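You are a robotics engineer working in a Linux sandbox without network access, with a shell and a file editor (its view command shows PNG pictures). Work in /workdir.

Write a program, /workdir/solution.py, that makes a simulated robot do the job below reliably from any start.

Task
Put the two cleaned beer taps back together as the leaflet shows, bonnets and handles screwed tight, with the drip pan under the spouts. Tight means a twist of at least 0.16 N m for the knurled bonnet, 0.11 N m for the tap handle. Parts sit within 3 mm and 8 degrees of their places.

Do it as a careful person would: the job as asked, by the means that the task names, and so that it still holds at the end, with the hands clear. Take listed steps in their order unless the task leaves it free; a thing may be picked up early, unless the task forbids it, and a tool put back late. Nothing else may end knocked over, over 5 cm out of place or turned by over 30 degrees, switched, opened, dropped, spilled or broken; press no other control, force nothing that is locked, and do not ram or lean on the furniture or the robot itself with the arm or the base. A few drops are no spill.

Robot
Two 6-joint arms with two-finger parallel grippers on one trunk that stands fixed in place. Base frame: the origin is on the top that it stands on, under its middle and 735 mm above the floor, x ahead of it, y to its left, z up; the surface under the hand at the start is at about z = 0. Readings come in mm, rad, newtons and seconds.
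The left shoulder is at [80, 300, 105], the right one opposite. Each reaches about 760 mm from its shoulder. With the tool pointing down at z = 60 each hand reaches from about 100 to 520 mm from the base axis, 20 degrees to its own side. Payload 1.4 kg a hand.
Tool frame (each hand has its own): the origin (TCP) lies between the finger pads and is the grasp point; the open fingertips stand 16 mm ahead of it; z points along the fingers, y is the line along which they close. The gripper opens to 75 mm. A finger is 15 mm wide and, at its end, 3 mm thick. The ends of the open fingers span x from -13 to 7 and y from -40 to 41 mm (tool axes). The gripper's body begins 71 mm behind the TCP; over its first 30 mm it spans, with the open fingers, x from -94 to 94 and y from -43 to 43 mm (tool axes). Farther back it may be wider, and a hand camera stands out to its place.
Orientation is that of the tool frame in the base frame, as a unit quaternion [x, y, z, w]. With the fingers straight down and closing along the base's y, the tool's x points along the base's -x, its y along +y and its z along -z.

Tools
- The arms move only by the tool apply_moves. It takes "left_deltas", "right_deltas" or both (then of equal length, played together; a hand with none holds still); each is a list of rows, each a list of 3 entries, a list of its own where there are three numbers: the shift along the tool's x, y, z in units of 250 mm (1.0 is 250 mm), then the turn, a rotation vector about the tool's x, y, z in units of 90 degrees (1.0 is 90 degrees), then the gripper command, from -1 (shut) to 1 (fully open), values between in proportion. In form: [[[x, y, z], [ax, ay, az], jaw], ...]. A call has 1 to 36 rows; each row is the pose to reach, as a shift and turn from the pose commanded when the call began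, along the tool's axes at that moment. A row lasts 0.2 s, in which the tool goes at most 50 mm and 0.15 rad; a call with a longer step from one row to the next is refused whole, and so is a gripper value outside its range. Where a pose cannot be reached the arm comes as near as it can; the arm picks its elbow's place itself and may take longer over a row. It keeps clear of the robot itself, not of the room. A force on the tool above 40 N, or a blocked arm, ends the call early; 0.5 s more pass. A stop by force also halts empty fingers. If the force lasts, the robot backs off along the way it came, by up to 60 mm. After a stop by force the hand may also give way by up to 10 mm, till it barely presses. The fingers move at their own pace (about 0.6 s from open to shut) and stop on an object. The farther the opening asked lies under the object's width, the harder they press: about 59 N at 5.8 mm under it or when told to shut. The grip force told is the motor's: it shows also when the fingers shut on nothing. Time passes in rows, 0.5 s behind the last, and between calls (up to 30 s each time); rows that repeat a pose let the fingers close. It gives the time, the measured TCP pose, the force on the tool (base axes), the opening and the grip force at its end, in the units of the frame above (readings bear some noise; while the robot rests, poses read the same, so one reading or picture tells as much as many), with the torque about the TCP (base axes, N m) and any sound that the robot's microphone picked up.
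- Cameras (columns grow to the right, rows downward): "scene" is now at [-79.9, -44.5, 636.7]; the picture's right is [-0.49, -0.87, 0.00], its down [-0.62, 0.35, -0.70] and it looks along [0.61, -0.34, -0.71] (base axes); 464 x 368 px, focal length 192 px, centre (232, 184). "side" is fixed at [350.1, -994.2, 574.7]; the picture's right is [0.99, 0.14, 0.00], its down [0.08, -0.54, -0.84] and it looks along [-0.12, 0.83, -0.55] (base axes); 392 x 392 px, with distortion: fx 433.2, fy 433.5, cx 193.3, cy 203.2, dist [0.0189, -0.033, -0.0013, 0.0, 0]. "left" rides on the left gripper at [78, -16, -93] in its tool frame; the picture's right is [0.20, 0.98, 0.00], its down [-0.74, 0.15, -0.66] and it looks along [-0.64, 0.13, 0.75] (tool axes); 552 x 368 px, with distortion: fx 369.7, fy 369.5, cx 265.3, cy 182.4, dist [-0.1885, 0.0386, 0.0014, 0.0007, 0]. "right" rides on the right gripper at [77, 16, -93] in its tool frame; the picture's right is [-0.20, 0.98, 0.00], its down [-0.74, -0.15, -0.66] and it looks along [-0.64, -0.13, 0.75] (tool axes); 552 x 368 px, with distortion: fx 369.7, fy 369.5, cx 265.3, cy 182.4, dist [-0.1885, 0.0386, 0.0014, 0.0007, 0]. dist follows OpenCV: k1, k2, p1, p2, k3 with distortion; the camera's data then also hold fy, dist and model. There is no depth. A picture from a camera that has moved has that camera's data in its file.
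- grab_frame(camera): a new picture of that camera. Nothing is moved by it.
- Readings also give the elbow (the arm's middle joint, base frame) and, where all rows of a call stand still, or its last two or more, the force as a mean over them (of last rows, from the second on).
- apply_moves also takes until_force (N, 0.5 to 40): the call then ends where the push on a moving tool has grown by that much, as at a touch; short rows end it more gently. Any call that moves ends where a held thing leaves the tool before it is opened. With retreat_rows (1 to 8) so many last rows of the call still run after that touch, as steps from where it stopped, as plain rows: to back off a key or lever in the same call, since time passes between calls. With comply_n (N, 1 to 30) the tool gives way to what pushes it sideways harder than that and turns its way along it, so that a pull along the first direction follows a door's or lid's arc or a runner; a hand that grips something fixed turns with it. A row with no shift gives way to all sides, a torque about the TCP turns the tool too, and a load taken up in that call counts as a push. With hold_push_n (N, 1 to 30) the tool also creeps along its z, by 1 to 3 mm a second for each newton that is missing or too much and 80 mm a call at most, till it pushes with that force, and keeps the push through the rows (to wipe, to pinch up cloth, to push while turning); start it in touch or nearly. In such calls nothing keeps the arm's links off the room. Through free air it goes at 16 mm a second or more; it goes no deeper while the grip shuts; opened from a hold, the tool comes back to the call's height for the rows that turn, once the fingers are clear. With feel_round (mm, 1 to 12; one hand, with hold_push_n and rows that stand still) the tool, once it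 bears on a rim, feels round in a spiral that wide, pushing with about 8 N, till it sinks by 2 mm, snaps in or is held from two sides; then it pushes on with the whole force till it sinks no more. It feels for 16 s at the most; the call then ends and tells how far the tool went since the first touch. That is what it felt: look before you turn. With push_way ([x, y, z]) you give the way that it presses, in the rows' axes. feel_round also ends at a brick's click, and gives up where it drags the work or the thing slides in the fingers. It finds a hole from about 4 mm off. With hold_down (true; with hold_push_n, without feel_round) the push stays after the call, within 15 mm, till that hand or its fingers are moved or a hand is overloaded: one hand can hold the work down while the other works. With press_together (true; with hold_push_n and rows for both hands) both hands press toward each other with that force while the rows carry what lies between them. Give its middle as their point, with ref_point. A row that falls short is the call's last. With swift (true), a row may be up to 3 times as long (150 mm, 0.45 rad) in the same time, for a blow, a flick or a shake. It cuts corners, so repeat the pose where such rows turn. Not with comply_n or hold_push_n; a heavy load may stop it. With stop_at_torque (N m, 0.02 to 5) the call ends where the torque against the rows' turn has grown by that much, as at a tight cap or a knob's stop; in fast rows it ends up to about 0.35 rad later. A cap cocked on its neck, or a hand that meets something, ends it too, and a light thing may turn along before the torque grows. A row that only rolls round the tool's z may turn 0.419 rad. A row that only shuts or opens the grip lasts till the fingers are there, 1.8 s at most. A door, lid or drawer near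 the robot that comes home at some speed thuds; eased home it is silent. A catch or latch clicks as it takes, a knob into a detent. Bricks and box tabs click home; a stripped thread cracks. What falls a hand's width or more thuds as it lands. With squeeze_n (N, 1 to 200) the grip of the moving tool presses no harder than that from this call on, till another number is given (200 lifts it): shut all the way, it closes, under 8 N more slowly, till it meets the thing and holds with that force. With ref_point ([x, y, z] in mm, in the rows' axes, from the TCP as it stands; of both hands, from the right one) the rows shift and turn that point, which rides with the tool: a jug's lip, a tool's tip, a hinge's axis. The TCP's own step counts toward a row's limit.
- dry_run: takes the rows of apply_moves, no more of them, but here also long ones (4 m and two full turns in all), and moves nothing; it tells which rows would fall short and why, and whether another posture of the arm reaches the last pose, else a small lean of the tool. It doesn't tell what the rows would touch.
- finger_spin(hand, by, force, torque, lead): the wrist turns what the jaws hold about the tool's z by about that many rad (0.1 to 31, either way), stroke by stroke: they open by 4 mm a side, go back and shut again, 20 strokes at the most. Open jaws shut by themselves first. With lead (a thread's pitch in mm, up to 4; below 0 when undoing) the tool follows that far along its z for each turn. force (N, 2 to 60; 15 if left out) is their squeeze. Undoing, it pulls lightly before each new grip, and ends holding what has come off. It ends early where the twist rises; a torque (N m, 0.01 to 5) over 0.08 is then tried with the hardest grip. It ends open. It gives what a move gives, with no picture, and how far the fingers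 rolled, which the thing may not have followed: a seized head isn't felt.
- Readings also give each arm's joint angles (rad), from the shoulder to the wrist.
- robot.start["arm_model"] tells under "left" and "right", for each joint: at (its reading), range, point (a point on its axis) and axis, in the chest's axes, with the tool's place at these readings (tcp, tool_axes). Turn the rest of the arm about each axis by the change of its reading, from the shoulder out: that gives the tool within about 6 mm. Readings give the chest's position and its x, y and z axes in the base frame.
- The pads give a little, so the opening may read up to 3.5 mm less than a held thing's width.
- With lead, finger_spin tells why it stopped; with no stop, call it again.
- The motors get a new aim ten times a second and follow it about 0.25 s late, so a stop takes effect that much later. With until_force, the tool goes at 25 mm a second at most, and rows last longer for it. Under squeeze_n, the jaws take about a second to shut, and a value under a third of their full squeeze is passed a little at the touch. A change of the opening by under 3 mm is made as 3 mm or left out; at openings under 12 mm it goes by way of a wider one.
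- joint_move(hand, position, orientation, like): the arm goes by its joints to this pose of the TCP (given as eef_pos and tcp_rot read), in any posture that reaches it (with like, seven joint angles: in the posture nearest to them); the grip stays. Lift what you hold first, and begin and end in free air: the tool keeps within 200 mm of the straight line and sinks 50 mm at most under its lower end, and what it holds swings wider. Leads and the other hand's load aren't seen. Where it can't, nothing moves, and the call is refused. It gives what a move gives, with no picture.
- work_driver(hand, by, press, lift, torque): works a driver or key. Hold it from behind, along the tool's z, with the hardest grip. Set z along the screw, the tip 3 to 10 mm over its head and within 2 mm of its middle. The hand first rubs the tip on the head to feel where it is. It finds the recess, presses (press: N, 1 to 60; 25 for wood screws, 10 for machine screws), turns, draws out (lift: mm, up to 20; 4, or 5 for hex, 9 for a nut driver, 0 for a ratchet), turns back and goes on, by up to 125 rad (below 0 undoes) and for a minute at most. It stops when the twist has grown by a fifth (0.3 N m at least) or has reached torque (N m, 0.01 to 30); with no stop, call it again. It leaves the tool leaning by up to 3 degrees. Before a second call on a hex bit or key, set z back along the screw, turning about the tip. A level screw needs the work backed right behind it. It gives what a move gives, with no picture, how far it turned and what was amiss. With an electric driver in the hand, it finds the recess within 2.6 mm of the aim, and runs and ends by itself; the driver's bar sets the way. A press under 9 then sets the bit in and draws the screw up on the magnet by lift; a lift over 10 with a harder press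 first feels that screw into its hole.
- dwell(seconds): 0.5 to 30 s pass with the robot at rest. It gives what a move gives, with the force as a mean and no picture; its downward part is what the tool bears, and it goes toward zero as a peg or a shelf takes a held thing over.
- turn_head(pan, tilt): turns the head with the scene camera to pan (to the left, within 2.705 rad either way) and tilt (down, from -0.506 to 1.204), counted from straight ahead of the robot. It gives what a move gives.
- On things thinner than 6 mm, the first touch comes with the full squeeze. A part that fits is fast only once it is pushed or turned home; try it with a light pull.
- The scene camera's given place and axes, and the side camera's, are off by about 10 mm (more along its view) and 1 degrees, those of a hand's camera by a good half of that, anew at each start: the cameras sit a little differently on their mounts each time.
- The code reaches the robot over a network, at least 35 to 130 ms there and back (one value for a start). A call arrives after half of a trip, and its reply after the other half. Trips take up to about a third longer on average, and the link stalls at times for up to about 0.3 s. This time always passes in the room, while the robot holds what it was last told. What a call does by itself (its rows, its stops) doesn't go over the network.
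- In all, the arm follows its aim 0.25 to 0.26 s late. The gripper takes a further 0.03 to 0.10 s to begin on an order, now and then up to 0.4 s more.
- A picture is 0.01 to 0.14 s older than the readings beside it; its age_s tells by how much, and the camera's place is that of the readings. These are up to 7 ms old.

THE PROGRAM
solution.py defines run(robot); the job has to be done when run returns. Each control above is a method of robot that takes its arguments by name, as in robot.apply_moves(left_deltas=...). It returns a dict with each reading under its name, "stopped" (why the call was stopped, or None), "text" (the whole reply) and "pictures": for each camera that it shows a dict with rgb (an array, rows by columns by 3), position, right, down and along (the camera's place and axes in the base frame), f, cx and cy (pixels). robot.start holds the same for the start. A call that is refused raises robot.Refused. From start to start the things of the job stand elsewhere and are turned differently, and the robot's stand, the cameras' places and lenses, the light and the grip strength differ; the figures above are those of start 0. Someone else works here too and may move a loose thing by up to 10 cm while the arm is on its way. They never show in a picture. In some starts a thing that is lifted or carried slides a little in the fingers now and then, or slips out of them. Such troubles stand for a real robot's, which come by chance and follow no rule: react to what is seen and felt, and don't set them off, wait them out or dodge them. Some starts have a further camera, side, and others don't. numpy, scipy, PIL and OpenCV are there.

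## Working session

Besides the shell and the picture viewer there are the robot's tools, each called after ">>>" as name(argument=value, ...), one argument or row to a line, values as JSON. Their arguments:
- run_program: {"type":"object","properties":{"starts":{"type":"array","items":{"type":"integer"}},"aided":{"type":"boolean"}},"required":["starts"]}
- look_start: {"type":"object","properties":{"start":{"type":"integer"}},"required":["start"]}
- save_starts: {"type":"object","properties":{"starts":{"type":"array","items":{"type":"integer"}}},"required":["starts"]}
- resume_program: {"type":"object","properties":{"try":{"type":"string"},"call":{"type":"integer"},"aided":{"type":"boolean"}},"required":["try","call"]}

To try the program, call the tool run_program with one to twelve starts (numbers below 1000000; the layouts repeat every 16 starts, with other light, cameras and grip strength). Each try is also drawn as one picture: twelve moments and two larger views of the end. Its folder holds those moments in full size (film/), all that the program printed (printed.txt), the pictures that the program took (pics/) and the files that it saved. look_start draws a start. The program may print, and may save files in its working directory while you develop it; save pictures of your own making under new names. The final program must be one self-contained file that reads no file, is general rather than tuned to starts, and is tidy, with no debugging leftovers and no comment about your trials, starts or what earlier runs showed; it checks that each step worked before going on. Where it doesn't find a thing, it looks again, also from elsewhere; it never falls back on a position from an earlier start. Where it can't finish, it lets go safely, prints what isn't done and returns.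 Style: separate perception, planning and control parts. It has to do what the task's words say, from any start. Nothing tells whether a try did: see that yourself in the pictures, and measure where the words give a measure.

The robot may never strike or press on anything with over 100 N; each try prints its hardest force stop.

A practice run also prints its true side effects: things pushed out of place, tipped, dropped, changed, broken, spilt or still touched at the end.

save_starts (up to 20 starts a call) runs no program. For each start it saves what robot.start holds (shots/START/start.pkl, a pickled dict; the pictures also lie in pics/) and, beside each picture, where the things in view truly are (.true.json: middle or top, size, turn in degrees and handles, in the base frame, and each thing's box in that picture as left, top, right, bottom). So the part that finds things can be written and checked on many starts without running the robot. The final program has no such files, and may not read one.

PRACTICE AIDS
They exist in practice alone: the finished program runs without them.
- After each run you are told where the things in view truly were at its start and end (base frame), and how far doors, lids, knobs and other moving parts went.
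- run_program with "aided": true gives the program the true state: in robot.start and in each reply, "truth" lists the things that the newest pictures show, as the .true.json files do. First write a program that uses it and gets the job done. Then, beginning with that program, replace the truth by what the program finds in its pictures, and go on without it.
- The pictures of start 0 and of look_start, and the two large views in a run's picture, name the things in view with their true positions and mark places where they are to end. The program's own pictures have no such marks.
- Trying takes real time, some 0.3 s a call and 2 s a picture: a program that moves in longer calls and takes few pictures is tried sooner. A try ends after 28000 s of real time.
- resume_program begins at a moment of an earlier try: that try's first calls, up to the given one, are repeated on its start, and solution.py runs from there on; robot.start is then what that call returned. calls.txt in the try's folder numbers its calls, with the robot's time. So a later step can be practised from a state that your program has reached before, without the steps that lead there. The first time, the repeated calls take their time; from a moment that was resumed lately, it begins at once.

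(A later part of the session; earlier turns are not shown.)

```bash
cd /workdir && cat src/30_picture.py src/32_fingers.py src/34_world.py
```

```text
# ======================================================================================
# Perception: pictures and edges
# ======================================================================================

class Picture:
    """One camera picture with its lens."""

    def __init__(self, data):
        self.rgb = np.asarray(data["rgb"], np.float32)
        self.sharp = cv2.GaussianBlur(self.rgb, (0, 0), 0.6)
        self.size = np.array(self.rgb.shape[1::-1])
        self.focal = np.array([data["f"], data.get("fy", data["f"])])
        self.centre = np.array([data["cx"], data["cy"]])
        self.distortion = np.asarray(data.get("dist", np.zeros(5)), float)
        axes = np.array([data["right"], data["down"], data["along"]]).T
        self.told_pose = pose(data["position"], Rotation.from_matrix(axes).as_matrix())
        self._edge_maps = None

    def project(self, camera, points):
        local = (points - camera[:3, 3]) @ camera[:3, :3]
        depth = np.maximum(local[..., 2], 1.0)
        return self.through_lens(local[..., 0] / depth, local[..., 1] / depth)

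    def through_lens(self, x, y):
        squared = np.minimum(x * x + y * y, 2.0)
        k1, k2, p1, p2, k3 = self.distortion
        scale = 1 + squared * (k1 + squared * (k2 + squared * k3))
        bent = np.stack([x * scale + 2 * p1 * x * y + p2 * (squared + 2 * x * x),
                         y * scale + 2 * p2 * x * y + p1 * (squared + 2 * y * y)], -1)
        return bent * self.focal + self.centre

    def holds(self, pixels, border=3):
        return ((pixels >= border) & (pixels < self.size - 1 - border)).all(-1)

    def rays(self, camera, pixels):
        lens = np.array([[self.focal[0], 0, self.centre[0]], [0, self.focal[1], self.centre[1]], [0, 0, 1]])
        flat = cv2.undistortPoints(np.array(pixels, float).reshape(-1, 1, 2), lens, self.distortion).reshape(-1, 2)
        return np.c_[flat, np.ones(len(flat))] @ camera[:3, :3].T

    def edges_across(self, pixels, normals, reach):
        """Along each normal: the offsets at which the picture has an edge, and how clear each is (0 to 1)."""
        steps = np.arange(-reach - 1, reach + 1.01, 0.5)
        profiles = 0
        for side in (-1, 0, 1):
            spots = (pixels + side * normals[:, ::-1] * [-1, 1])[:, None] + steps[:, None] * normals[:, None]
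            profiles = profiles + cv2.remap(self.sharp, spots.astype(np.float32), None, cv2.INTER_CUBIC, borderMode=cv2.BORDER_REPLICATE)
        slope = np.linalg.norm(profiles[:, 4:] - profiles[:, :-4], axis=2) / 6
        before, here, after = slope[:, :-2], slope[:, 1:-1], slope[:, 2:]
        peak = (here > before) & (here >= after) & (here > 2.0)
        offsets = steps[3:-3] + 0.25 * (before - after) / np.where(peak, before - 2 * here + after, -np.inf)
        return offsets, peak * here / (here + 8)

    def edge_maps(self):
        """How clearly each pixel lies on an edge, for eight directions of the edge's normal."""
        if self._edge_maps is None:
            soft = cv2.GaussianBlur(self.rgb, (0, 0), 1.3)
            dx, dy = cv2.Sobel(soft, -1, 1, 0, scale=1 / 8), cv2.Sobel(soft, -1, 0, 1, scale=1 / 8)
            xx, xy, yy = (dx * dx).sum(2), (dx * dy).sum(2), (dy * dy).sum(2)
            slopes = np.array([np.sqrt(np.maximum(xx * c * c + 2 * xy * c * s + yy * s * s, 0))
                               for c, s in zip(np.cos(np.arange(8) * np.pi / 8), np.sin(np.arange(8) * np.pi / 8))], np.float32)
            clear = np.maximum(slopes - np.roll(slopes, 4, axis=0), 0)
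            self._edge_maps = clear / (clear + 4)
        return self._edge_maps

    def edge_score(self, pixels, normals, covered=None):
        """The mean edge clarity under outlines (last axis: their points); unseen points count a little."""
        directions = np.round(np.arctan2(normals[..., 1], normals[..., 0]) / (np.pi / 8)).astype(int) % 8
        seen = self.holds(pixels, 1)
        columns, rows = np.moveaxis(np.clip(pixels + 0.5, 0, self.size - 1).astype(int), -1, 0)
        if covered is not None:
            seen &= ~covered[rows, columns]
        return np.where(seen, self.edge_maps()[directions, rows, columns], 0.12).mean(-1)


class Outline:
    """Points on the visible edges of shapes, as a camera sees them."""

    def __init__(self, picture, camera, points, tangents, owners=None):
        self.points = points
        self.owners = np.zeros(len(points), int) if owners is None else owners
        self.pixels = picture.project(camera, points)
        slopes = np.stack([picture.project(camera, points + 0.01 * axis) - self.pixels for axis in np.eye(3)], -1) / 0.01
        along = unit(np.einsum("nij,nj->ni", slopes, tangents))
        self.normals = along[:, ::-1] * [1, -1]
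        self.gradients = np.einsum("ni,nij->nj", self.normals, slopes)

    def __len__(self):
        return len(self.points)

    def keep(self, chosen):
        for name in ("points", "owners", "pixels", "normals", "gradients"):
            setattr(self, name, getattr(self, name)[chosen])
        return self

    def keep_seen(self, picture, covered=None):
        self.keep(picture.holds(self.pixels))
        if covered is not None:
            self.keep(~covered[self.pixels[:, 1].astype(int), self.pixels[:, 0].astype(int)])
        return self

    def motion(self, pivot):
        """How far each edge point moves across itself, in pixels, per twist of its shape about the pivot."""
        return np.c_[self.gradients, cross(self.points - pivot, self.gradients)]


def nearest_edges(edges, expected, blur):
    """The edge near each expected offset, and the trust (0 to 1) that there is one."""
    offsets, clarity = edges
    weights = clarity * np.exp(-0.5 * ((offsets - expected[:, None]) / blur) ** 2)
    total = weights.sum(1)
    return (weights * offsets).sum(1) / np.maximum(total, 1e-12), total / (total + 0.15)


def clarity_near(picture, outline, shifts):
    """The mean edge clarity under the outline, for each shift of it in pixels."""
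    offsets, clarity = picture.edges_across(outline.pixels, outline.normals, 5)
    expected = (np.array(shifts, float) @ outline.normals.T)[..., None]
    return np.minimum((clarity * np.exp(-0.5 * ((offsets - expected) / 0.7) ** 2)).sum(2), 1).mean(1)


def fit_to_edges(outline_at, picture, covariance, blurs, start=None):
    """Finds the change of some parameters that lays an outline on the picture's edges.

    outline_at(change) gives the outline, its motion per parameter and each point's weight.
    Returns the change, its covariance, the last outline and the trust in each of its points.
    """
    change = np.zeros(len(covariance)) if start is None else start.copy()
    prior = information = np.linalg.inv(covariance)
    for blur in blurs:
        outline, motion, weights = outline_at(change)
        trust, step = np.zeros(len(outline)), np.zeros(len(change))
        if not len(outline):
            break
        edges = picture.edges_across(outline.pixels, outline.normals, int(2.5 * blur + 2))
        for _ in range(6):
            offsets, trust = nearest_edges(edges, motion @ step, blur)
            weighted = motion.T * (trust * weights / min(blur, 1.5) ** 2)
            information = prior + weighted @ motion
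            step = np.linalg.solve(information, weighted @ offsets - prior @ change)
        change = change + step
    return change, np.linalg.inv(information), outline, trust


def search_edges(picture, outline, motion, weights, covariance, starts=150):
    """The change of parameters, sought from many starts a few pixels apart, that lays an outline on the most edges."""
    values, vectors = np.linalg.eigh(covariance)
    root = vectors * np.sqrt(np.maximum(values, 0))
    _, sizes, ways = np.linalg.svd(motion @ root / np.sqrt(len(motion)), full_matrices=False)
    ways, sizes = root @ ways[sizes > 0.25].T, sizes[sizes > 0.25]
    basis, rows, reach = motion @ ways, np.arange(len(motion)), 20
    offsets, clarity = picture.edges_across(outline.pixels, outline.normals, reach + 0.5)
    steps = np.arange(-reach, reach + 0.1, 0.5)
    trials = np.random.default_rng(0).normal(size=(starts, len(sizes))) * np.minimum(1, 3.5 / sizes) * np.linspace(0, 1.4, starts)[:, None]
    products = (basis[:, :, None] * basis[:, None]).reshape(len(basis), -1)
    for blur in (2.0, 1.3, 0.8):
        kernel = np.exp(-0.5 * ((steps[:, None] - steps) / blur) ** 2)
        total = clarity @ kernel
        nearest, trust = (clarity * offsets) @ kernel / np.maximum(total, 1e-9), weights[:, None] * total / (total + 0.15)
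        for _ in range(5):
            columns = np.clip(np.round((trials @ basis.T + reach) * 2).astype(int), 0, len(steps) - 1)
            trusted = trust[rows, columns]
            information = (trusted @ products).reshape(starts, len(sizes), len(sizes)) + np.eye(len(sizes))
            trials = np.linalg.solve(information, ((trusted * nearest[rows, columns]) @ basis)[..., None])[..., 0]
    return ways @ trials[(np.minimum(total[rows, columns], 1) @ weights - 0.1 * (trials ** 2).sum(1)).argmax()]


def silhouette(picture, camera, hulls, grow=0):
    """The pixels covered by the convex hulls of these sets of points."""
    mask = np.zeros(picture.rgb.shape[:2], np.uint8)
    for points in hulls:
        local = carry(inverse(camera), points)
        hull = cv2.convexHull((local[:, :2] / np.maximum(local[:, 2:], 1)).astype(np.float32))[:, 0]
        border = np.linspace(hull, np.roll(hull, -1, axis=0), 40, axis=1).reshape(-1, 2)
        pixels = picture.through_lens(*np.clip(border, -1.3, 1.3).T)
        cv2.fillPoly(mask, [(pixels * 8).astype(np.int32)], 1, shift=3)
    if grow:
        mask = cv2.dilate(mask, cv2.getStructuringElement(cv2.MORPH_ELLIPSE, (2 * grow + 1, 2 * grow + 1)))
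    return mask > 0


def finger_corners(opening, side):
    return (FINGER_CORNERS + [0, opening / 2, 0]) * [1, side, 1]


def finger_hulls(opening):
    return [finger_corners(opening, side)[piece] for side in (1, -1) for piece in FINGER_PIECES] + [PALM.corners()]


def finger_outline(picture, mount, opening):
    points, tangents = [], []
    for side in (1, -1):
        corners = finger_corners(opening, side)
        for first, second in FINGER_EDGES:
            way = corners[second] - corners[first]
            count = max(3, int(np.linalg.norm(way) / 1.5))
            points.append(corners[first] + np.outer((np.arange(count) + 1) / (count + 1), way))
            tangents.append(np.tile(way, (count, 1)))
    outline = Outline(picture, mount, np.vstack(points), np.vstack(tangents))
    outline.keep(picture.holds(outline.pixels, 5))
    mask = silhouette(picture, mount, finger_hulls(opening))
    inside = [mask[tuple((outline.pixels + gap * outline.normals + 0.5).astype(int).T[::-1])] for gap in (-3, 3)]
    return outline.keep(inside[0] != inside[1])


def best_shift(picture, outline, reach, covered=None, rolls=(0.0,)):
    """How far each outline point moves across itself under the shift and roll that suit the picture best."""
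    thinned = slice(None, None, max(1, len(outline) // 250))
    middle = outline.pixels.mean(0)
    sideways = (outline.pixels - middle)[:, ::-1] * [-1, 1]
    steps = np.arange(-(reach // 2) * 2, reach + 1, 2)
    shifts = np.stack(np.meshgrid(steps, steps), -1).reshape(-1, 1, 2)
    scores = np.array([picture.edge_score((outline.pixels + roll * sideways)[thinned] + shifts, outline.normals[thinned], covered)
                       for roll in rolls])
    roll, shift = np.unravel_index(scores.argmax(), scores.shape)
    return ((shifts[shift] + rolls[roll] * sideways) * outline.normals).sum(1)


def change_for(offsets, motion, covariance):
    """The likeliest change of parameters that moves an outline by about these offsets."""
    weighted = motion.T * (10 / len(offsets))
    return np.linalg.solve(np.linalg.inv(covariance) + weighted @ motion, weighted @ offsets)


def fit_fingers(picture, opening, mount, covariance, depth=None):
    """Refines the camera's pose in the tool frame; with a depth, starts from a wide search that much nearer."""
    def outline_at(change):
        camera = nudged(mount, change)
        outline = finger_outline(picture, camera, opening)
        return outline, -outline.motion(camera[:3, 3]), np.full(len(outline), 0.5)

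    start, blurs = np.zeros(6), (2.5, 1.5, 0.8)
    if depth is not None:
        start[:3], blurs = depth * mount[:3, 2], (6, 4) + blurs
        for reach in (40, 12):
            outline, motion, _ = outline_at(start)
            start += change_for(best_shift(picture, outline, reach, rolls=(-0.03, 0, 0.03)), motion, covariance)
    change, covariance, _, trust = fit_to_edges(outline_at, picture, covariance, blurs, start)
    return trust.mean(), nudged(mount, change), covariance


def find_mount(shots, told_mount):
    """The hand camera's true pose in the tool frame, from (picture, opening) pairs; None if the fingers don't show."""
    covariance = np.diag([7.0] * 3 + [0.01] * 3) ** 2
    fits = [fit_fingers(*shots[0], told_mount, covariance, depth) for depth in range(-18, 19, 6)]
    match, mount, covariance = max(fits, key=lambda fit: fit[0])
    for shot in shots[1:]:
        match, mount, covariance = fit_fingers(*shot, mount, covariance)
    return mount if match > 0.6 else None


# ======================================================================================
# Perception: where the things are, and what the arm's errors are
# ======================================================================================

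STANDING = (0.1, 0.002, 0.002)
GOOD_MATCH = 0.5


class Thing:
    """A thing of some kind with its pose; match and seen tell how it showed in the last picture."""

    def __init__(self, kind, frame):
        self.kind, self.pose = kind, frame
        self.match, self.seen, self.sightings = 0.0, 0, 0

    @property
    def position(self):
        return self.pose[:3, 3]

    def point(self, x=0.0, y=0.0, z=0.0):
        return carry(self.pose, [x, y, z])

    def shows(self):
        return self.seen >= 10 and self.match >= GOOD_MATCH


class View:
    """A hand camera picture with the arm's state, and the pixels that the hand and its load cover."""

    def __init__(self, picture, joints, sense, fingers):
        self.picture, self.joints, self.sense = picture, joints, sense
        self.fingers = self.covered = fingers


def outline_of(picture, camera, placed, covered=None, blockers=(), spacing=4):
    """The outline of (kind, pose) pairs, less what they, the blockers and the covered pixels hide."""
    eye = camera[:3, 3]
    points, tangents, owners, solids = [np.zeros((0, 3))], [np.zeros((0, 3))], [np.zeros(0, int)], []
    for index, (kind, frame) in enumerate(list(placed) + list(blockers)):
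        local_eye = carry(inverse(frame), eye)
        for solid in SOLIDS[kind]:
            way = carry(frame, solid.centre) - eye
            distance = np.linalg.norm(way)
            if way @ camera[:3, 2] < 0.65 * distance - solid.radius:
                continue
            solids.append((solid, frame, way))
            if index < len(placed):
                spots, ways = solid.edges(local_eye, spacing * distance / picture.focal[0])
                points.append(carry(frame, spots))
                tangents.append(ways @ frame[:3, :3].T)
                owners.append(np.full(len(spots), index))
    outline = Outline(picture, camera, np.vstack(points), np.vstack(tangents), np.concatenate(owners))
    outline.keep(unit(outline.points - eye) @ camera[:3, 2] > 0.65).keep_seen(picture, covered)
    rays, hidden = unit(outline.points - eye), np.zeros(len(outline), bool)
    for solid, frame, way in solids:
        near = ~hidden & (way @ way - (rays @ way) ** 2 < solid.radius ** 2)
        if near.any():
            back = inverse(frame)
            hidden[near] = solid.hides(carry(back, outline.points[near]), carry(back, eye))
    return outline.keep(~hidden)


def point_weights(outline, kinds):
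    """Neighbouring edge points err alike, so each thing counts as a limited number of them."""
    counts = np.bincount(outline.owners, minlength=len(kinds))
    limits = np.array([{"stand": 90, "pan": 50}.get(kind, 25) for kind in kinds])
    return np.minimum(1, limits / np.maximum(counts, 1))[outline.owners]


class World:
    """A Kalman filter over the arm's errors and the poses of the things."""

    def __init__(self, arm):
        self.arm, self.things = arm, []
        self.covariance = np.diag(arm.spread ** 2)
        self.last_joints = arm.chain.rest

    def slot(self, thing):
        start = len(self.arm.errors) + 6 * self.things.index(thing)
        return slice(start, start + 6)

    def of_kind(self, kind):
        return [thing for thing in self.things if thing.kind == kind]

    def spread(self, thing):
        return np.sqrt(np.diag(self.covariance)[self.slot(thing)])

    def _following(self, thing, leader):
        """The twist of a thing per twist of another one that carries it."""
        matrix = np.eye(6)
        matrix[:3, 3:] = cross(np.eye(3), thing.position - leader.position).T
        return matrix

    def add(self, thing, spread, on=None):
        size = len(self.covariance)
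        grow = np.vstack([np.eye(size), np.zeros((6, size))])
        if on is not None:
            grow[size:, self.slot(on)] = self._following(thing, on)
        self.covariance = grow @ self.covariance @ grow.T
        self.covariance[size:, size:] += np.diag(np.square(spread))
        self.things.append(thing)
        return thing

    def remove(self, thing):
        kept = np.delete(np.arange(len(self.covariance)), self.slot(thing))
        self.covariance = self.covariance[np.ix_(kept, kept)]
        self.things.remove(thing)

    def loosen(self, thing, spread, riders=()):
        """Allows for a move of the thing, and of those that ride on it."""
        moves = np.zeros((len(self.covariance), 6))
        for each in (thing, *riders):
            moves[self.slot(each)] = self._following(each, thing) * spread
        self.covariance += moves @ moves.T

    def _let_drift(self, joints):
        """The arm's unexplained errors change as it moves."""
        travel = np.abs(joints - self.last_joints)
        kept = np.full(6, 0.96 * np.exp(-travel.max() / 0.3))
        kept[0] *= np.exp(-travel[0] / 0.01)
        slot = self.arm.slot["drift"]
        self.arm.errors[slot] *= kept
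        self.covariance[slot] *= kept[:, None]
        self.covariance[:, slot] *= kept
        self.covariance[slot, slot] += np.diag((1 - kept ** 2) * self.arm.spread[slot] ** 2)
        self.last_joints = joints

    def camera(self, view):
        return self.arm.camera(view.joints, view.sense)[0]

    def _outline(self, view, things, change):
        count = len(self.arm.errors)
        before = self.arm.errors
        self.arm.errors = before + change[:count]
        camera, twists = self.arm.camera(view.joints, view.sense)
        self.arm.errors = before
        placed = [(thing.kind, nudged(thing.pose, change[self.slot(thing)])) for thing in things]
        others = [(thing.kind, thing.pose) for thing in self.things if thing not in things]
        outline = outline_of(view.picture, camera, placed, view.covered, others)
        motion = np.zeros((len(outline), len(change)))
        motion[:, :count] = -outline.motion(camera[:3, 3]) @ twists
        for index, thing in enumerate(things):
            own = outline.owners == index
            motion[own, self.slot(thing)] = outline.motion(placed[index][1][:3, 3])[own]
        return outline, motion, point_weights(outline, [thing.kind for thing in things])

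    def _fit(self, view, things, covariance):
        """The score of the best fit under this covariance, and what fit_to_edges tells of it."""
        def outline_at(change):
            return self._outline(view, things, change)

        start = np.zeros(len(covariance))
        outline, motion, weights = outline_at(start)
        spread = np.percentile(np.sqrt(((motion @ covariance) * motion).sum(1)), 80) if len(outline) >= 10 else 0
        for reach, rolls in ((min(60, int(3 * spread)), np.arange(-4, 5) * 0.025), (10, (-0.015, 0, 0.015))) if spread > 5 else ():
            if len(outline) >= 10:
                start += change_for(best_shift(view.picture, outline, reach, view.covered, rolls), motion, covariance)
                outline, motion, weights = outline_at(start)
        for _ in range(int(spread > 1.5) + int(spread > 5)):
            if len(outline) >= 10:
                start += search_edges(view.picture, outline, motion, weights, covariance)
                outline, motion, weights = outline_at(start)
        change, covariance, outline, trust = fit_to_edges(outline_at, view.picture, covariance, (1.4, 0.8), start)
        weights = point_weights(outline, [thing.kind for thing in things])
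        return trust @ weights / (weights.sum() + 5), change, covariance, outline, trust

    def _doubted(self):
        """The covariance if the arm's errors were much less well known than the pictures so far suggest."""
        covariance, count = self.covariance.copy(), len(self.arm.errors)
        covariance[:count, :count] += np.diag((0.25 * self.arm.spread) ** 2)
        return covariance

    def observe(self, view, things=None):
        """Corrects the estimate by the edges of these things. Those that don't fit the picture are left out."""
        self._let_drift(view.joints)
        things = list(self.things if things is None else things)
        fit = self._fit(view, things, self.covariance)
        if fit[0] < 0.68 and len(fit[3]) > 100:
            fit = max(fit, self._fit(view, things, self._doubted()), key=lambda each: each[0] + 0.04 * (each is fit))
        while True:
            _, change, covariance, outline, trust = fit
            for index, thing in enumerate(things):
                own = outline.owners == index
                thing.seen, thing.match = own.sum(), trust[own].mean() if own.any() else 0.0
            fitting = [thing for thing in things if thing.seen < 10 or thing.shows()]
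            if len(fitting) == len(things):
                break
            if not fitting:
                return
            things = fitting
            fit = self._fit(view, things, self.covariance)
        self.arm.errors = self.arm.errors + change[:len(self.arm.errors)]
        for thing in self.things:
            thing.pose = nudged(thing.pose, change[self.slot(thing)])
        self.covariance = (covariance + covariance.T) / 2


class Load(Thing):
    """The part in the hand, with its pose in the tool frame. It may slide and swivel between the pads."""

    SLIP = np.array([1.0, 0.25, 1.0, 0.012, 0.03, 0.012])

    def __init__(self, kind, frame, grip_point):
        super().__init__(kind, frame)
        self.grip_point = grip_point
        self.covariance = np.diag((0.6 * self.SLIP) ** 2)

    def hulls(self):
        return [carry(self.pose, solid.corners()) for solid in SOLIDS[self.kind]]

    def _moved(self, change):
        return shifted(turned(self.pose, self.grip_point, change[3:]), change[:3])

    def _fit(self, view, mount, covariance, reach):
        def outline_at(change):
            outline = outline_of(view.picture, mount, [(self.kind, self._moved(change))], view.fingers, spacing=3)
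            return outline, outline.motion(self.grip_point + change[:3]), point_weights(outline, [self.kind])

        start = np.zeros(6)
        outline, motion, weights = outline_at(start)
        if reach > 10 and len(outline) >= 10:
            start = change_for(best_shift(view.picture, outline, reach, view.fingers), motion, covariance)
            outline, motion, weights = outline_at(start)
        if reach and len(outline) >= 10:
            start += search_edges(view.picture, outline, motion, weights, covariance)
        change, covariance, outline, trust = fit_to_edges(outline_at, view.picture, covariance, (1.5, 0.8), start)
        if len(outline) < 10:
            return 0.0, 0.0, len(outline), change, covariance
        return clarity_near(view.picture, outline_at(change)[0], [(0, 0)])[0], trust.mean(), len(outline), change, covariance

    def observe(self, view, mount):
        """Corrects the pose by the picture, allowing for a slip if that suits it clearly better."""
        steady = self._fit(view, mount, self.covariance + np.diag((0.2 * self.SLIP) ** 2), 0)
        loose = self.covariance + np.diag((self.SLIP * [3, 1, 3, 2, 4, 2]) ** 2)
        slipped = max((self._fit(view, mount, loose, reach) for reach in (10, 30)), key=lambda fit: fit[0])
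        _, self.match, self.seen, change, covariance = slipped if slipped[0] > steady[0] + 0.05 else steady
        if self.shows():
            self.pose, self.covariance = self._moved(change), covariance
        view.covered = view.fingers | silhouette(view.picture, mount, self.hulls(), 3)


def tongue_scores(view, mount, lever, yaws):
    """How well the picture shows the tongue of the held lever at each of these turns about its stem."""
    shifts = grid(np.arange(-1.5, 1.6, 0.5), np.arange(-1.5, 1.6, 0.5))[:, :2]
    outlines = [outline_of(view.picture, mount, [("tongue", lever.pose @ upright(0, yaw))], view.fingers, [("lever", lever.pose)], 2) for yaw in yaws]
    return np.array([clarity_near(view.picture, outline, shifts).max() if len(outline) else 0.0 for outline in outlines])
```

```bash
cd /workdir && cat src/36_search.py src/40_plan.py src/50_servo.py
```

```text
# ======================================================================================
# Perception: searching by colour
# ======================================================================================

def ramp(values, low, high):
    return np.clip((values - low) / (high - low), 0, 1)


def sample(image, picture, pixels, covered=None):
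    """The image's values at these pixels; NaN where they can't be seen."""
    columns, rows = np.moveaxis(np.clip(pixels + 0.5, 0, picture.size - 1).astype(int), -1, 0)
    seen = picture.holds(pixels, 1)
    if covered is not None:
        seen &= ~covered[rows, columns]
    values = image[rows, columns]
    return np.where(seen.reshape(seen.shape + (1,) * (values.ndim - seen.ndim)), values, np.nan)


def mean_seen(values, share=0.6):
    """The mean over the last axis; NaN where too few values were seen."""
    count = np.isfinite(values).sum(-1)
    return np.where(count >= share * values.shape[-1], np.nansum(values, -1) / np.maximum(count, 1), np.nan)


def board_grid(board, step, margin=0.0):
    half = np.array(BOARD_SIZE[:2]) / 2 + margin
    return carry(board, grid(np.arange(-half[0], half[0], step), np.arange(-half[1], half[1], step)))


def colour_cues(picture, camera, board, covered=None):
    """Maps from 0 to 1 of the things' colours, judged against the grey of the board."""
    logs = np.log(picture.sharp + 6)
    greys = sample(logs, picture, picture.project(camera, board_grid(board, 8, -25)), covered)
    greys = greys[np.isfinite(greys[:, 0])]
    if len(greys) < 10:
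        return None
    logs = logs - np.median(greys, axis=0)
    light, red, yellow = logs.mean(2), logs[..., 0] - logs[..., 1], logs[..., 1] - logs[..., 2]
    return {
        "red": ramp(red - np.maximum(yellow, 0), 0.35, 0.65),
        "white": ramp(light, 0.15, 0.35) * ramp(red + yellow, 0.55, 0.4),
        "brass": ramp(yellow - 0.5 * red, 0.35, 0.55),
        "dark wood": ramp(red, 0.2, 0.32) * ramp(red, 0.85, 0.65) * ramp(yellow - red, 0.1, -0.02) * ramp(light, 0.1, -0.15),
        "light wood": ramp(yellow, 0.12, 0.22) * ramp(red, 0.05, 0.13) * ramp(yellow, 0.7, 0.5) * ramp(light, -0.6, -0.3),
        "dark": ramp(light, -0.4, -0.8) * ramp(np.hypot(red, yellow), 0.3, 0.2),
        "grey": ramp(np.hypot(red, yellow), 0.2, 0.1) * ramp(light, 0.45, 0.25) * ramp(light, -1.3, -0.9),
    }


def best_places(scores, places, least, apart, most=4):
    scores, found = np.nan_to_num(scores, nan=-1.0), []
    while len(found) < most and len(scores) and scores.max() > least:
        best = scores.argmax()
        found.append((scores[best], places[best]))
        scores = np.where(np.linalg.norm(places - places[best], axis=1) < apart, -1.0, scores)
    return found


def contrast(cue, picture, camera, places, inside, outside, covered=None):
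    """For a shape at each place: how much more of the cue lies on its inside points than on those around it."""
    means = [mean_seen(sample(cue, picture, picture.project(camera, places[:, None] + points), covered)) for points in (inside, outside)]
    return means[0] - means[1]


def find_board_and_stand(picture):
    """The rough poses of the board and the stand in the work frame, from an overview picture; or None."""
    camera = shifted(picture.told_pose, -UP * BOARD_SIZE[2])
    logs = np.log(cv2.GaussianBlur(picture.rgb, (0, 0), 1.2) + 6)
    greyness = np.clip(logs[..., 2] - logs[..., 0], -0.6, 0.1)

    def border(inset):
        x, y = np.array(BOARD_SIZE[:2]) / 2 - inset
        return np.vstack([grid([-x, x], np.linspace(-y, y, 9)), grid(np.linspace(-x, x, 6)[1:-1], [-y, y])])

    def best_pose(cue, places, yaws, inside, outside):
        scores = np.array([contrast(cue, picture, camera, places, carry(upright(0, yaw), inside), carry(upright(0, yaw), outside)) for yaw in yaws])
        yaw, place = np.unravel_index(np.nan_to_num(scores, nan=-1.0).argmax(), scores.shape)
        return scores[yaw, place], upright(places[place], yaws[yaw])

    yaws = np.radians(np.arange(-48, 49, 6))
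    _, board = best_pose(greyness, grid(np.arange(200, 601, 20), np.arange(-600, 601, 20)), yaws, border(30), border(-30))
    near = np.arange(-32, 33, 4)
    score, board = best_pose(greyness, board[:3, 3] + grid(near, near), heading(board) + np.radians(np.arange(-6, 7)), border(8), border(-8))
    cues = colour_cues(picture, camera, board)
    if not score > 0.1 or cues is None:
        return None
    places = board_grid(board, 3, -50)
    brass = np.vstack([grid([55], np.linspace(-68, 68, 8), 100), np.linspace([50, 0, 30], [50, 0, 75], 5)])
    places = places[mean_seen(sample(cues["brass"], picture, picture.project(camera, places[:, None] + brass))) > 0.25]
    score, stand = best_by_edges(picture, camera, "stand", places, heading(board) + np.radians(np.arange(-30, 31, 3)))
    return (board, stand) if score > 0.2 else None


def best_by_edges(picture, camera, kind, places, yaws, covered=None):
    """The score and the pose, among these places and headings, at which a thing's edges suit the picture best."""
    best = (0.0, None)
    middle = places.mean(0) if len(places) else None
    for yaw in yaws if len(places) else ():
        frame = upright(middle, yaw)
        eye = carry(inverse(frame), camera[:3, 3])
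        points, tangents = (np.vstack(each) for each in zip(*[solid.edges(eye, 3.0) for solid in SOLIDS[kind]]))
        shown = ~np.any([solid.hides(points, eye) for solid in SOLIDS[kind]], axis=0)
        thinned = slice(None, None, max(1, shown.sum() // 120))
        points, tangents = points[shown][thinned] @ frame[:3, :3].T, unit(tangents[shown][thinned]) @ frame[:3, :3].T
        pixels = picture.project(camera, places[:, None] + points)
        normals = (picture.project(camera, places[:, None] + points + tangents) - pixels)[..., ::-1] * [1, -1]
        scores = picture.edge_score(pixels, normals, covered)
        if scores.max() > best[0]:
            best = (scores.max(), upright(places[scores.argmax()], yaw))
    return best


# For each small part: its colour, points within it, points on the board around it, and the height of its base.
PATTERNS = {
    "seal": ("red", circle(7.4, 3.5), circle(17, 0), PEG_TOP),
    "ring": ("white", circle(6.7, 5.5), circle(17, 0), PEG_TOP),
    "bonnet": ("brass", np.vstack([circle(13, 19), circle(13, 3)]), circle(32, 8), 0.0),
    "holder": ("light wood", np.vstack([circle(11.5, 15), circle(10, 3)]), circle(26, 7), 0.0),
    "handle": ("dark wood", np.vstack([circle(6, z, 4) for z in (26, 36, 46, 56)]), circle(22, 4), 0.0),
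}


def candidates(kind, view, camera, board, cues):
    """The poses at which the picture may show a thing of this kind, the likeliest first."""
    def share(colour, points):
        pixels = view.picture.project(camera, places[:, None] + points)
        return mean_seen(sample(cues[colour], view.picture, pixels, view.covered))

    if kind == "pan":
        places = board_grid(board, 3, 5)
        places = places[share("dark", circle(14, 12)) > 0.25]
        places = places[share("grey", circle(48, 5)) > 0.4]
        score, frame = best_by_edges(view.picture, camera, kind, places, np.radians(np.arange(-90, 90, 4)), view.covered)
        return [frame] if score > 0.4 else []
    colour, inside, outside, height = PATTERNS[kind]
    places = board_grid(board, 2.5, 10) + UP * height
    places = places[share(colour, inside[::3]) > 0.3]
    places = places[share("grey", outside) > 0.55]
    scores = share(colour, inside) - share(colour, outside)
    if kind == "handle":
        ferrule = share("brass", circle(5, 6, 6))
        scores = np.minimum(scores, ferrule) + 0.1 * (scores + ferrule)
    return [upright(place) for _, place in best_places(scores, places, 0.45, 25)]


def near(things, position, reach):
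    return [thing for thing in things if np.linalg.norm((thing.position - position)[:2]) < reach]


def discover_levers(world, view):
    """Looks for levers that stand in the holders in view."""
    for holder in world.of_kind("holder"):
        if holder.shows() and not near(world.of_kind("lever"), holder.position, 15):
            lever = world.add(Thing("lever", upright(holder.point(z=BALL_IN_HOLDER))), (0.4, 0.4, 0.3, 0.03, 0.03, 1e-3), holder)
            world.observe(view, [lever])
            if not (lever.shows() and lever.match > 0.6):
                world.remove(lever)
    for lever in world.of_kind("lever"):
        lever.sightings += lever.shows()


def discover(world, view, board, kinds):
    """Searches the view for things of these kinds: a known one gains a sighting, a new one joins the world."""
    camera = world.camera(view)
    cues = colour_cues(view.picture, camera, board, view.covered)
    if cues is None:
        return
    for stand in world.of_kind("stand"):
        steel = silhouette(view.picture, camera, [carry(stand.pose, solid.corners()) for solid in SOLIDS["stand"]], 2)
        for colour in set(cues) - {"red", "grey"}:
            cues[colour][steel] = 0

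    for kind in kinds:
        if kind == "lever":
            discover_levers(world, view)
            continue
        for frame in candidates(kind, view, camera, board, cues):
            known = [thing for thing in near(world.of_kind(kind), frame[:3, 3], 8) if thing.shows()]
            if not known:
                height = 4.0 if kind in ("seal", "ring") else STANDING[0]
                new = world.add(Thing(kind, frame), (4, 4, height, *STANDING[1:], 0.06 if kind == "pan" else 1e-3))
                world.observe(view, [new])
                rivals = near([thing for thing in world.things if thing is not new], new.position, 70 if kind == "pan" else 18)
                rivals = [thing for thing in rivals if thing.kind == kind or (kind != "pan" and thing.kind not in ("stand", "lever"))]
                wins = new.shows() and new.match > max([0.7] + [thing.match + 0.04 for thing in rivals])
                for thing in rivals if wins else [new]:
                    world.remove(thing)
                known = [new] if wins else []
            for thing in known:
                thing.sightings += 1


# ======================================================================================
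# Planning
# ======================================================================================

def tool_pose(position, yaw, pitch):
    """The tool pointing down, its fingertips swung forward by the pitch, facing along the yaw."""
    return pose(position, rotation(UP * yaw) @ rotation([0, -pitch, 0]) @ np.diag([-1.0, 1.0, -1.0]))


def by_tip(tip, yaw, pitch):
    """The tool pose that has the middle of the fingertips' ends at this point."""
    tool = tool_pose(tip, yaw, pitch)
    return shifted(tool, -tool[:3, :3] @ TIP)


def level(yaw):
    return np.array([np.cos(yaw), np.sin(yaw), 0.0])


SKINS = {kind: np.vstack([solid.skin() for solid in solids]) for kind, solids in SOLIDS.items()}
DIRECTIONS = unit(np.delete(np.indices((3, 3, 3)).reshape(3, -1).T - 1.0, 13, axis=0))
TRAVEL_GAP = 14.0


def leaned(tool, pivot, bearing, angle):
    """The tool swung about the pivot so that it points farther out along the bearing."""
    return turned(tool, pivot, -angle * level(bearing + np.pi / 2))


def holding(load, tool, position, axis=UP):
    """The tool pose nearest to the given one that has its load at this position, along this axis."""
    present = (tool @ load.pose)[:3, 2]
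    tool = turned(tool, tool[:3, 3], unit(cross(present, axis)) * np.arccos(np.clip(present @ axis, -1, 1)))
    return shifted(tool, position - carry(tool, load.position))


class Room:
    """Tells how far the hand and its load keep from the things and the board."""

    def __init__(self, things, opening, load=None):
        self.points = np.vstack([carry(thing.pose, SKINS[thing.kind]) for thing in things])
        pieces = finger_hulls(opening) + [WRIST.corners(), HAND_CAMERA.corners()] + (load.hulls() if load else [])
        pieces += [(FINGER_BASE.corners() + [0, opening / 2, 0]) * [1, side, 1] for side in (1, -1)]
        self.corners = np.vstack(pieces)
        self.pieces = []
        for piece in pieces:
            normals = np.unique(np.vstack([ConvexHull(piece).equations[:, :3], DIRECTIONS]).round(3), axis=0)
            self.pieces.append((piece.min(0) - 30, piece.max(0) + 30, normals, (piece @ normals.T).max(0)))

    def gap(self, tool):
        local = carry(inverse(tool), self.points)
        local = local[(np.abs(local) < 220).all(1)]
        gap = min(30.0, carry(tool, self.corners)[:, 2].min())
        for low, high, normals, extents in self.pieces:
            near = local[((local > low) & (local < high)).all(1)]
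            if len(near):
                gap = min(gap, (near @ normals.T - extents).max(1).min())
        return gap


class Planner:
    """Turns true tool poses into joint angles and finds ways between them."""

    def __init__(self, world):
        self.world, self.arm, self.chain = world, world.arm, world.arm.chain
        self.foot = self.chain.pivots[0] * [1, 1, 0]

    def bearing(self, point):
        return np.arctan2(point[1] - self.foot[1], point[0] - self.foot[0])

    def joints_for(self, tool, guess=None, margin=0.025):
        """The joint angles for this pose, or None if it is out of reach."""
        if guess is None:
            bearing = self.bearing(tool[:3, 3])
            roll = wrapped(bearing - np.arctan2(tool[1, 1], tool[0, 1]) + np.pi / 2)
            guess = self.arm.USUAL_POSTURE + [bearing, 0, 0, 0, 0, roll]
        joints = self.chain.solve(tool, guess, self.arm.forward)
        return joints if joints is not None and self.chain.margin(joints) >= margin and self._spares_itself(joints) else None

    def _spares_itself(self, joints):
        tool, pivots, _ = self.chain.forward(joints)
        trunk = np.vstack([np.linspace(self.foot, pivots[1], 5), np.linspace(pivots[1], pivots[2], 12)])
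        return np.linalg.norm(trunk - carry(tool, self.arm.mount[:3, 3]), axis=1).min() > 90

    def nearest(self, tool, margin=0.05):
        """Joint angles for this position, with the tool leaned no more than its reach requires; or None."""
        for angle in sorted(np.radians(np.arange(-20, 41, 2)), key=abs):
            joints = self.joints_for(leaned(tool, tool[:3, 3], self.bearing(tool[:3, 3]), angle), margin=margin)
            if joints is not None:
                return joints
        return None

    def _ways_out(self, joints):
        """Ways from a pose into free air: none, straight up, and up and back toward the arm's foot."""
        tool = self.arm.forward(joints)[0]
        outward = level(self.bearing(tool[:3, 3]))
        back = -outward * max(0.0, (tool[:3, 3] - self.foot) @ outward - 200)
        lists = [[UP * rise] for rise in (25, 60, 100, 150, 200)]
        lists += [[UP * rise, UP * rise + back] for rise in (25, 70, 120)] + [[back], [back, back + UP * 110]]
        ways = [[self.nearest(shifted(tool, shift)) for shift in shifts] for shifts in lists]
        return [[joints]] + [[joints] + way for way in ways if all(stop is not None for stop in way)]

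    def route(self, start, goal, room):
        """The shortest clear way between two postures, as a list of postures after the first."""
        ends = [(tool[:3, 3], room.gap(tool) - 1.5) for tool in (self.arm.forward(joints)[0] for joints in (start, goal))]
        known = {}

        def is_free(joints, widening):
            tool = self.arm.forward(joints)[0]
            return room.gap(tool) >= min(TRAVEL_GAP, *(gap + widening * np.linalg.norm(tool[:3, 3] - end) for end, gap in ends))

        def is_clear(first, second, widening):
            key = (id(first), id(second), widening)
            if key not in known:
                steps = np.linspace(first, second, 2 + int(np.abs(second - first).max() / 0.03))
                known[key] = all(is_free(joints, widening) for joints in steps)
            return known[key]

        if is_clear(start, goal, 0.15):
            return [goal]
        ways_in = self._ways_out(goal)
        ways = [out + back[::-1] for out in self._ways_out(start) for back in ways_in]
        ways.sort(key=lambda way: np.abs(np.diff(way, axis=0) * [1.5, 1.5, 1, 0.5, 0.5, 0.3]).max(1).sum())
        for widening in (0.15, 0.03):
            for way in ways:
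                if all(is_clear(first, second, widening) for first, second in zip(way, way[1:])):
                    return way[1:]
        raise Trouble("there is no clear way")

    def least_pitch(self, tools_at, wish):
        """The smallest pitch from the wish on at which all of tools_at(pitch) are within reach."""
        for pitch in wish + np.radians(np.arange(0, 40)):
            if all(self.joints_for(tool, margin=0.045) is not None for tool in tools_at(pitch)):
                return pitch
        raise Trouble("a place is out of reach")

    def widest_stroke(self, tip, room):
        """The pitch at which the tool swings farthest about the vertical through this tip, and the least and most yaw."""
        def limit(pitch, sense):
            yaw = None
            for trial in self.bearing(tip) + sense * np.arange(0, 1.35, 0.1):
                tool = by_tip(tip, trial, pitch)
                if self.joints_for(tool, margin=0.06) is None or room.gap(tool) < 10:
                    break
                yaw = trial
            return yaw

        options = [(pitch, limit(pitch, -1), limit(pitch, 1)) for pitch in np.radians(np.arange(8, 41, 4))]
        options = [option for option in options if option[1] is not None]
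        if not options:
            raise Trouble("there is no room to turn the hand")
        return max(options, key=lambda option: option[2] - option[1] - 2.2 * option[0])

    def roomiest(self, tip, yaws, pitch, room):
        """The yaw with which the tool comes down to this tip most freely; the earlier ones are preferred."""
        def merit(yaw):
            tools = [by_tip(tip + UP * rise, yaw, pitch) for rise in (0, 15, 40)]
            if any(self.joints_for(tool, margin=0.08) is None for tool in tools):
                return -np.inf
            return sum(min(room.gap(tool), 12) for tool in tools) - 0.5 * list(yaws).index(yaw)

        return max(yaws, key=merit)

    def outlook(self, bearing, distance, height, pitch):
        return tool_pose(self.foot + distance * level(bearing) + UP * height, bearing, np.radians(pitch))

    def survey(self, board, stand, rise=0):
        """Poses for looking over the board, from the stand outward to either end."""
        ends = sorted(self.bearing(carry(board, [0, side * BOARD_SIZE[1] / 2, 0])) for side in (1, -1))
        middle = self.bearing(stand[:3, 3])
        outward = [np.linspace(middle, end, 4)[1:] for end in (ends[1] - 0.1, ends[0] + 0.05)]
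        stops = [(middle, 205, 16), (middle, 165, 6)]
        for bearings in outward:
            stops += [(bearing, 205, 18) for bearing in bearings] + [(bearing + 0.1, 165, 6) for bearing in bearings[::-1]]
        return [self.outlook(bearing, 215 - rise / 2, height + rise, pitch) for bearing, height, pitch in stops]

    def around(self, point):
        """Poses for looking at the board around a point, those with no room for the hand left out."""
        bearing, distance = self.bearing(point), np.linalg.norm((point - self.foot)[:2])
        stops = [self.outlook(bearing + turn, max(190, distance - back), 150, 8)
                 for turn, back in ((0, 60), (0, 130), (0.25, 80), (-0.25, 80), (0, -10))]
        room = Room(self.world.things, FULL_OPENING)
        return [stop for stop in stops if room.gap(stop) > TRAVEL_GAP]
# ======================================================================================
# Control: the arm
# ======================================================================================

FRICTION = np.array([0.006, 0.016, 0.017, 0.015, 0.012, 0.013])
SHAKE_SIGNS = np.array([1, 1, -1, 1, -1, 1])
MOST_ROWS = 36


class Servo:
    """Drives one arm by joint angles. Each joint trails its command by its friction."""

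    def __init__(self, robot, hand, chain):
        self.robot, self.hand, self.chain = robot, hand, chain
        self.command, self.joints, self.sense = chain.rest.copy(), chain.rest.copy(), np.zeros(6)
        self.reply, self.jaw, self.squeeze = robot.start, FULL_OPENING, 200
        self.sag = np.zeros(6)

    def reading(self, name):
        return np.array(self.reply[f"{self.hand}_{name}"])

    @property
    def opening(self):
        return float(self.reading("opening"))

    def told_tool(self):
        return pose(self.reading("eef_pos"), Rotation.from_quat(self.reading("tcp_rot")).as_matrix())

    def _take(self, reply):
        self.reply = reply
        told = self.reading("joint angles")[JOINTS]
        joints = self.chain.solve(self.told_tool(), told)
        joints = told if joints is None or np.abs(joints - told).max() > 0.01 else joints
        self.sense = np.clip(self.sense + (joints - self.joints) / 0.003, -1, 1)
        self.joints = joints

    def _divided(self, commands):
        """The commands, with more put between those that lie farther apart than a row may go."""
        rows, last = [], self.command
        for command in commands:
            step = twist_between(self.chain.forward(last)[0], self.chain.forward(command)[0])
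            count = 1 + int(max(np.linalg.norm(step[:3]) / 45, np.linalg.norm(step[3:]) / 0.145))
            rows += [last + (command - last) * (i + 1) / count for i in range(count)]
            last = command
        return rows

    def play(self, commands, jaw=None):
        """Sends joint commands, one a row, and an opening for the fingers."""
        commands = self._divided(np.clip(commands + self.sag, self.chain.low + 0.002, self.chain.high - 0.002))
        self.jaw = self.jaw if jaw is None else float(np.clip(jaw, 0, FULL_OPENING))
        for first in range(0, len(commands), MOST_ROWS):
            back, rows = inverse(self.chain.forward(self.command)[0]), []
            for command in commands[first:first + MOST_ROWS]:
                step = back @ self.chain.forward(command)[0]
                rows.append([(step[:3, 3] / 250).tolist(), (rotation_vector(step[:3, :3]) / (np.pi / 2)).tolist(), 2 * self.jaw / FULL_OPENING - 1])
            self._take(self.robot.apply_moves(**{f"{self.hand}_deltas": rows}, squeeze_n=self.squeeze))
            self.command, reason = command, self.reply["stopped"]
            if reason or "out of reach" in self.reply["text"]:
                self.rest()
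            if reason:
                raise Trouble(f"the arm {reason}")

    def rest(self):
        """Commands the arm to stay where it is, which makes the commanded pose known again after a stop."""
        self.command = np.clip(self.joints, self.chain.low + 0.002, self.chain.high - 0.002)
        tool = self.chain.forward(self.command)[0]
        self._take(self.robot.joint_move(hand=self.hand, position=tool[:3, 3].tolist(), orientation=Rotation.from_matrix(tool[:3, :3]).as_quat().tolist(),
                                         like=self.reading("joint angles").tolist()))

    def leading(self, path):
        """The commands that draw the joints along a path against their friction."""
        commands, expected = [], self.joints.copy()
        for joints in path:
            way = joints - expected
            moving = np.abs(way) > 0.001
            commands.append(joints + FRICTION * np.sign(way) * moving)
            expected = np.where(moving, joints, expected)
        return np.array(commands)

    def stepped(self, waypoints, pace):
        """A path through the waypoints in rows of at most this pace in mm, and a turn to match."""
        path, last = [], self.joints
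        for joints in waypoints:
            step = twist_between(self.chain.forward(last)[0], self.chain.forward(joints)[0])
            turn = max(np.linalg.norm(step[3:]), np.abs(joints - last).max())
            count = int(max(np.linalg.norm(step[:3]) / pace, turn / min(0.07, pace / 250))) + 1
            path += [last + (joints - last) * (i + 1) / count for i in range(count)]
            last = joints

    def follow(self, waypoints, pace=20.0, jaw=None):
        self.play(self.leading(self.stepped(waypoints, pace)), jaw)

    def shake_to(self, target, chosen=1.0, strongest=1.6, rows=12):
        """Rocks the chosen joints about the target with a dying swing, so that friction leaves them near it.

        What they still lack is taken for sag and made up for from then on, so the hand has to be in free air.
        """
        swings = np.linspace(strongest, 0.8, rows) * (-1) ** (np.arange(rows) // 2)
        self.play(np.vstack([target + np.outer(swings, FRICTION * SHAKE_SIGNS * chosen), target]))
        self.sense = self.sense * (1 - chosen)
        error = (target - self.joints) * chosen
        self.sag = np.clip(self.sag + error - np.clip(error, -0.002, 0.002), -0.03, 0.03)
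        return np.abs(error).max()

    def shake_along(self, path, chosen=1.0, strength=1.1):
        """Follows a path while rocking the chosen joints just enough to keep them from sticking."""
        swings = strength * (-1) ** (np.arange(len(path)) // 2)
        self.play(np.vstack([path + np.outer(swings, FRICTION * SHAKE_SIGNS * chosen), path[-1]]))
        self.sense = self.sense * (1 - chosen)

    def grip(self, opening, force=200):
        self.squeeze = force
        self.play(np.tile(self.command - self.sag, (2, 1)), opening)

    def picture(self, camera):
        return Picture(self.robot.grab_frame(camera=camera)["pictures"][camera])
```

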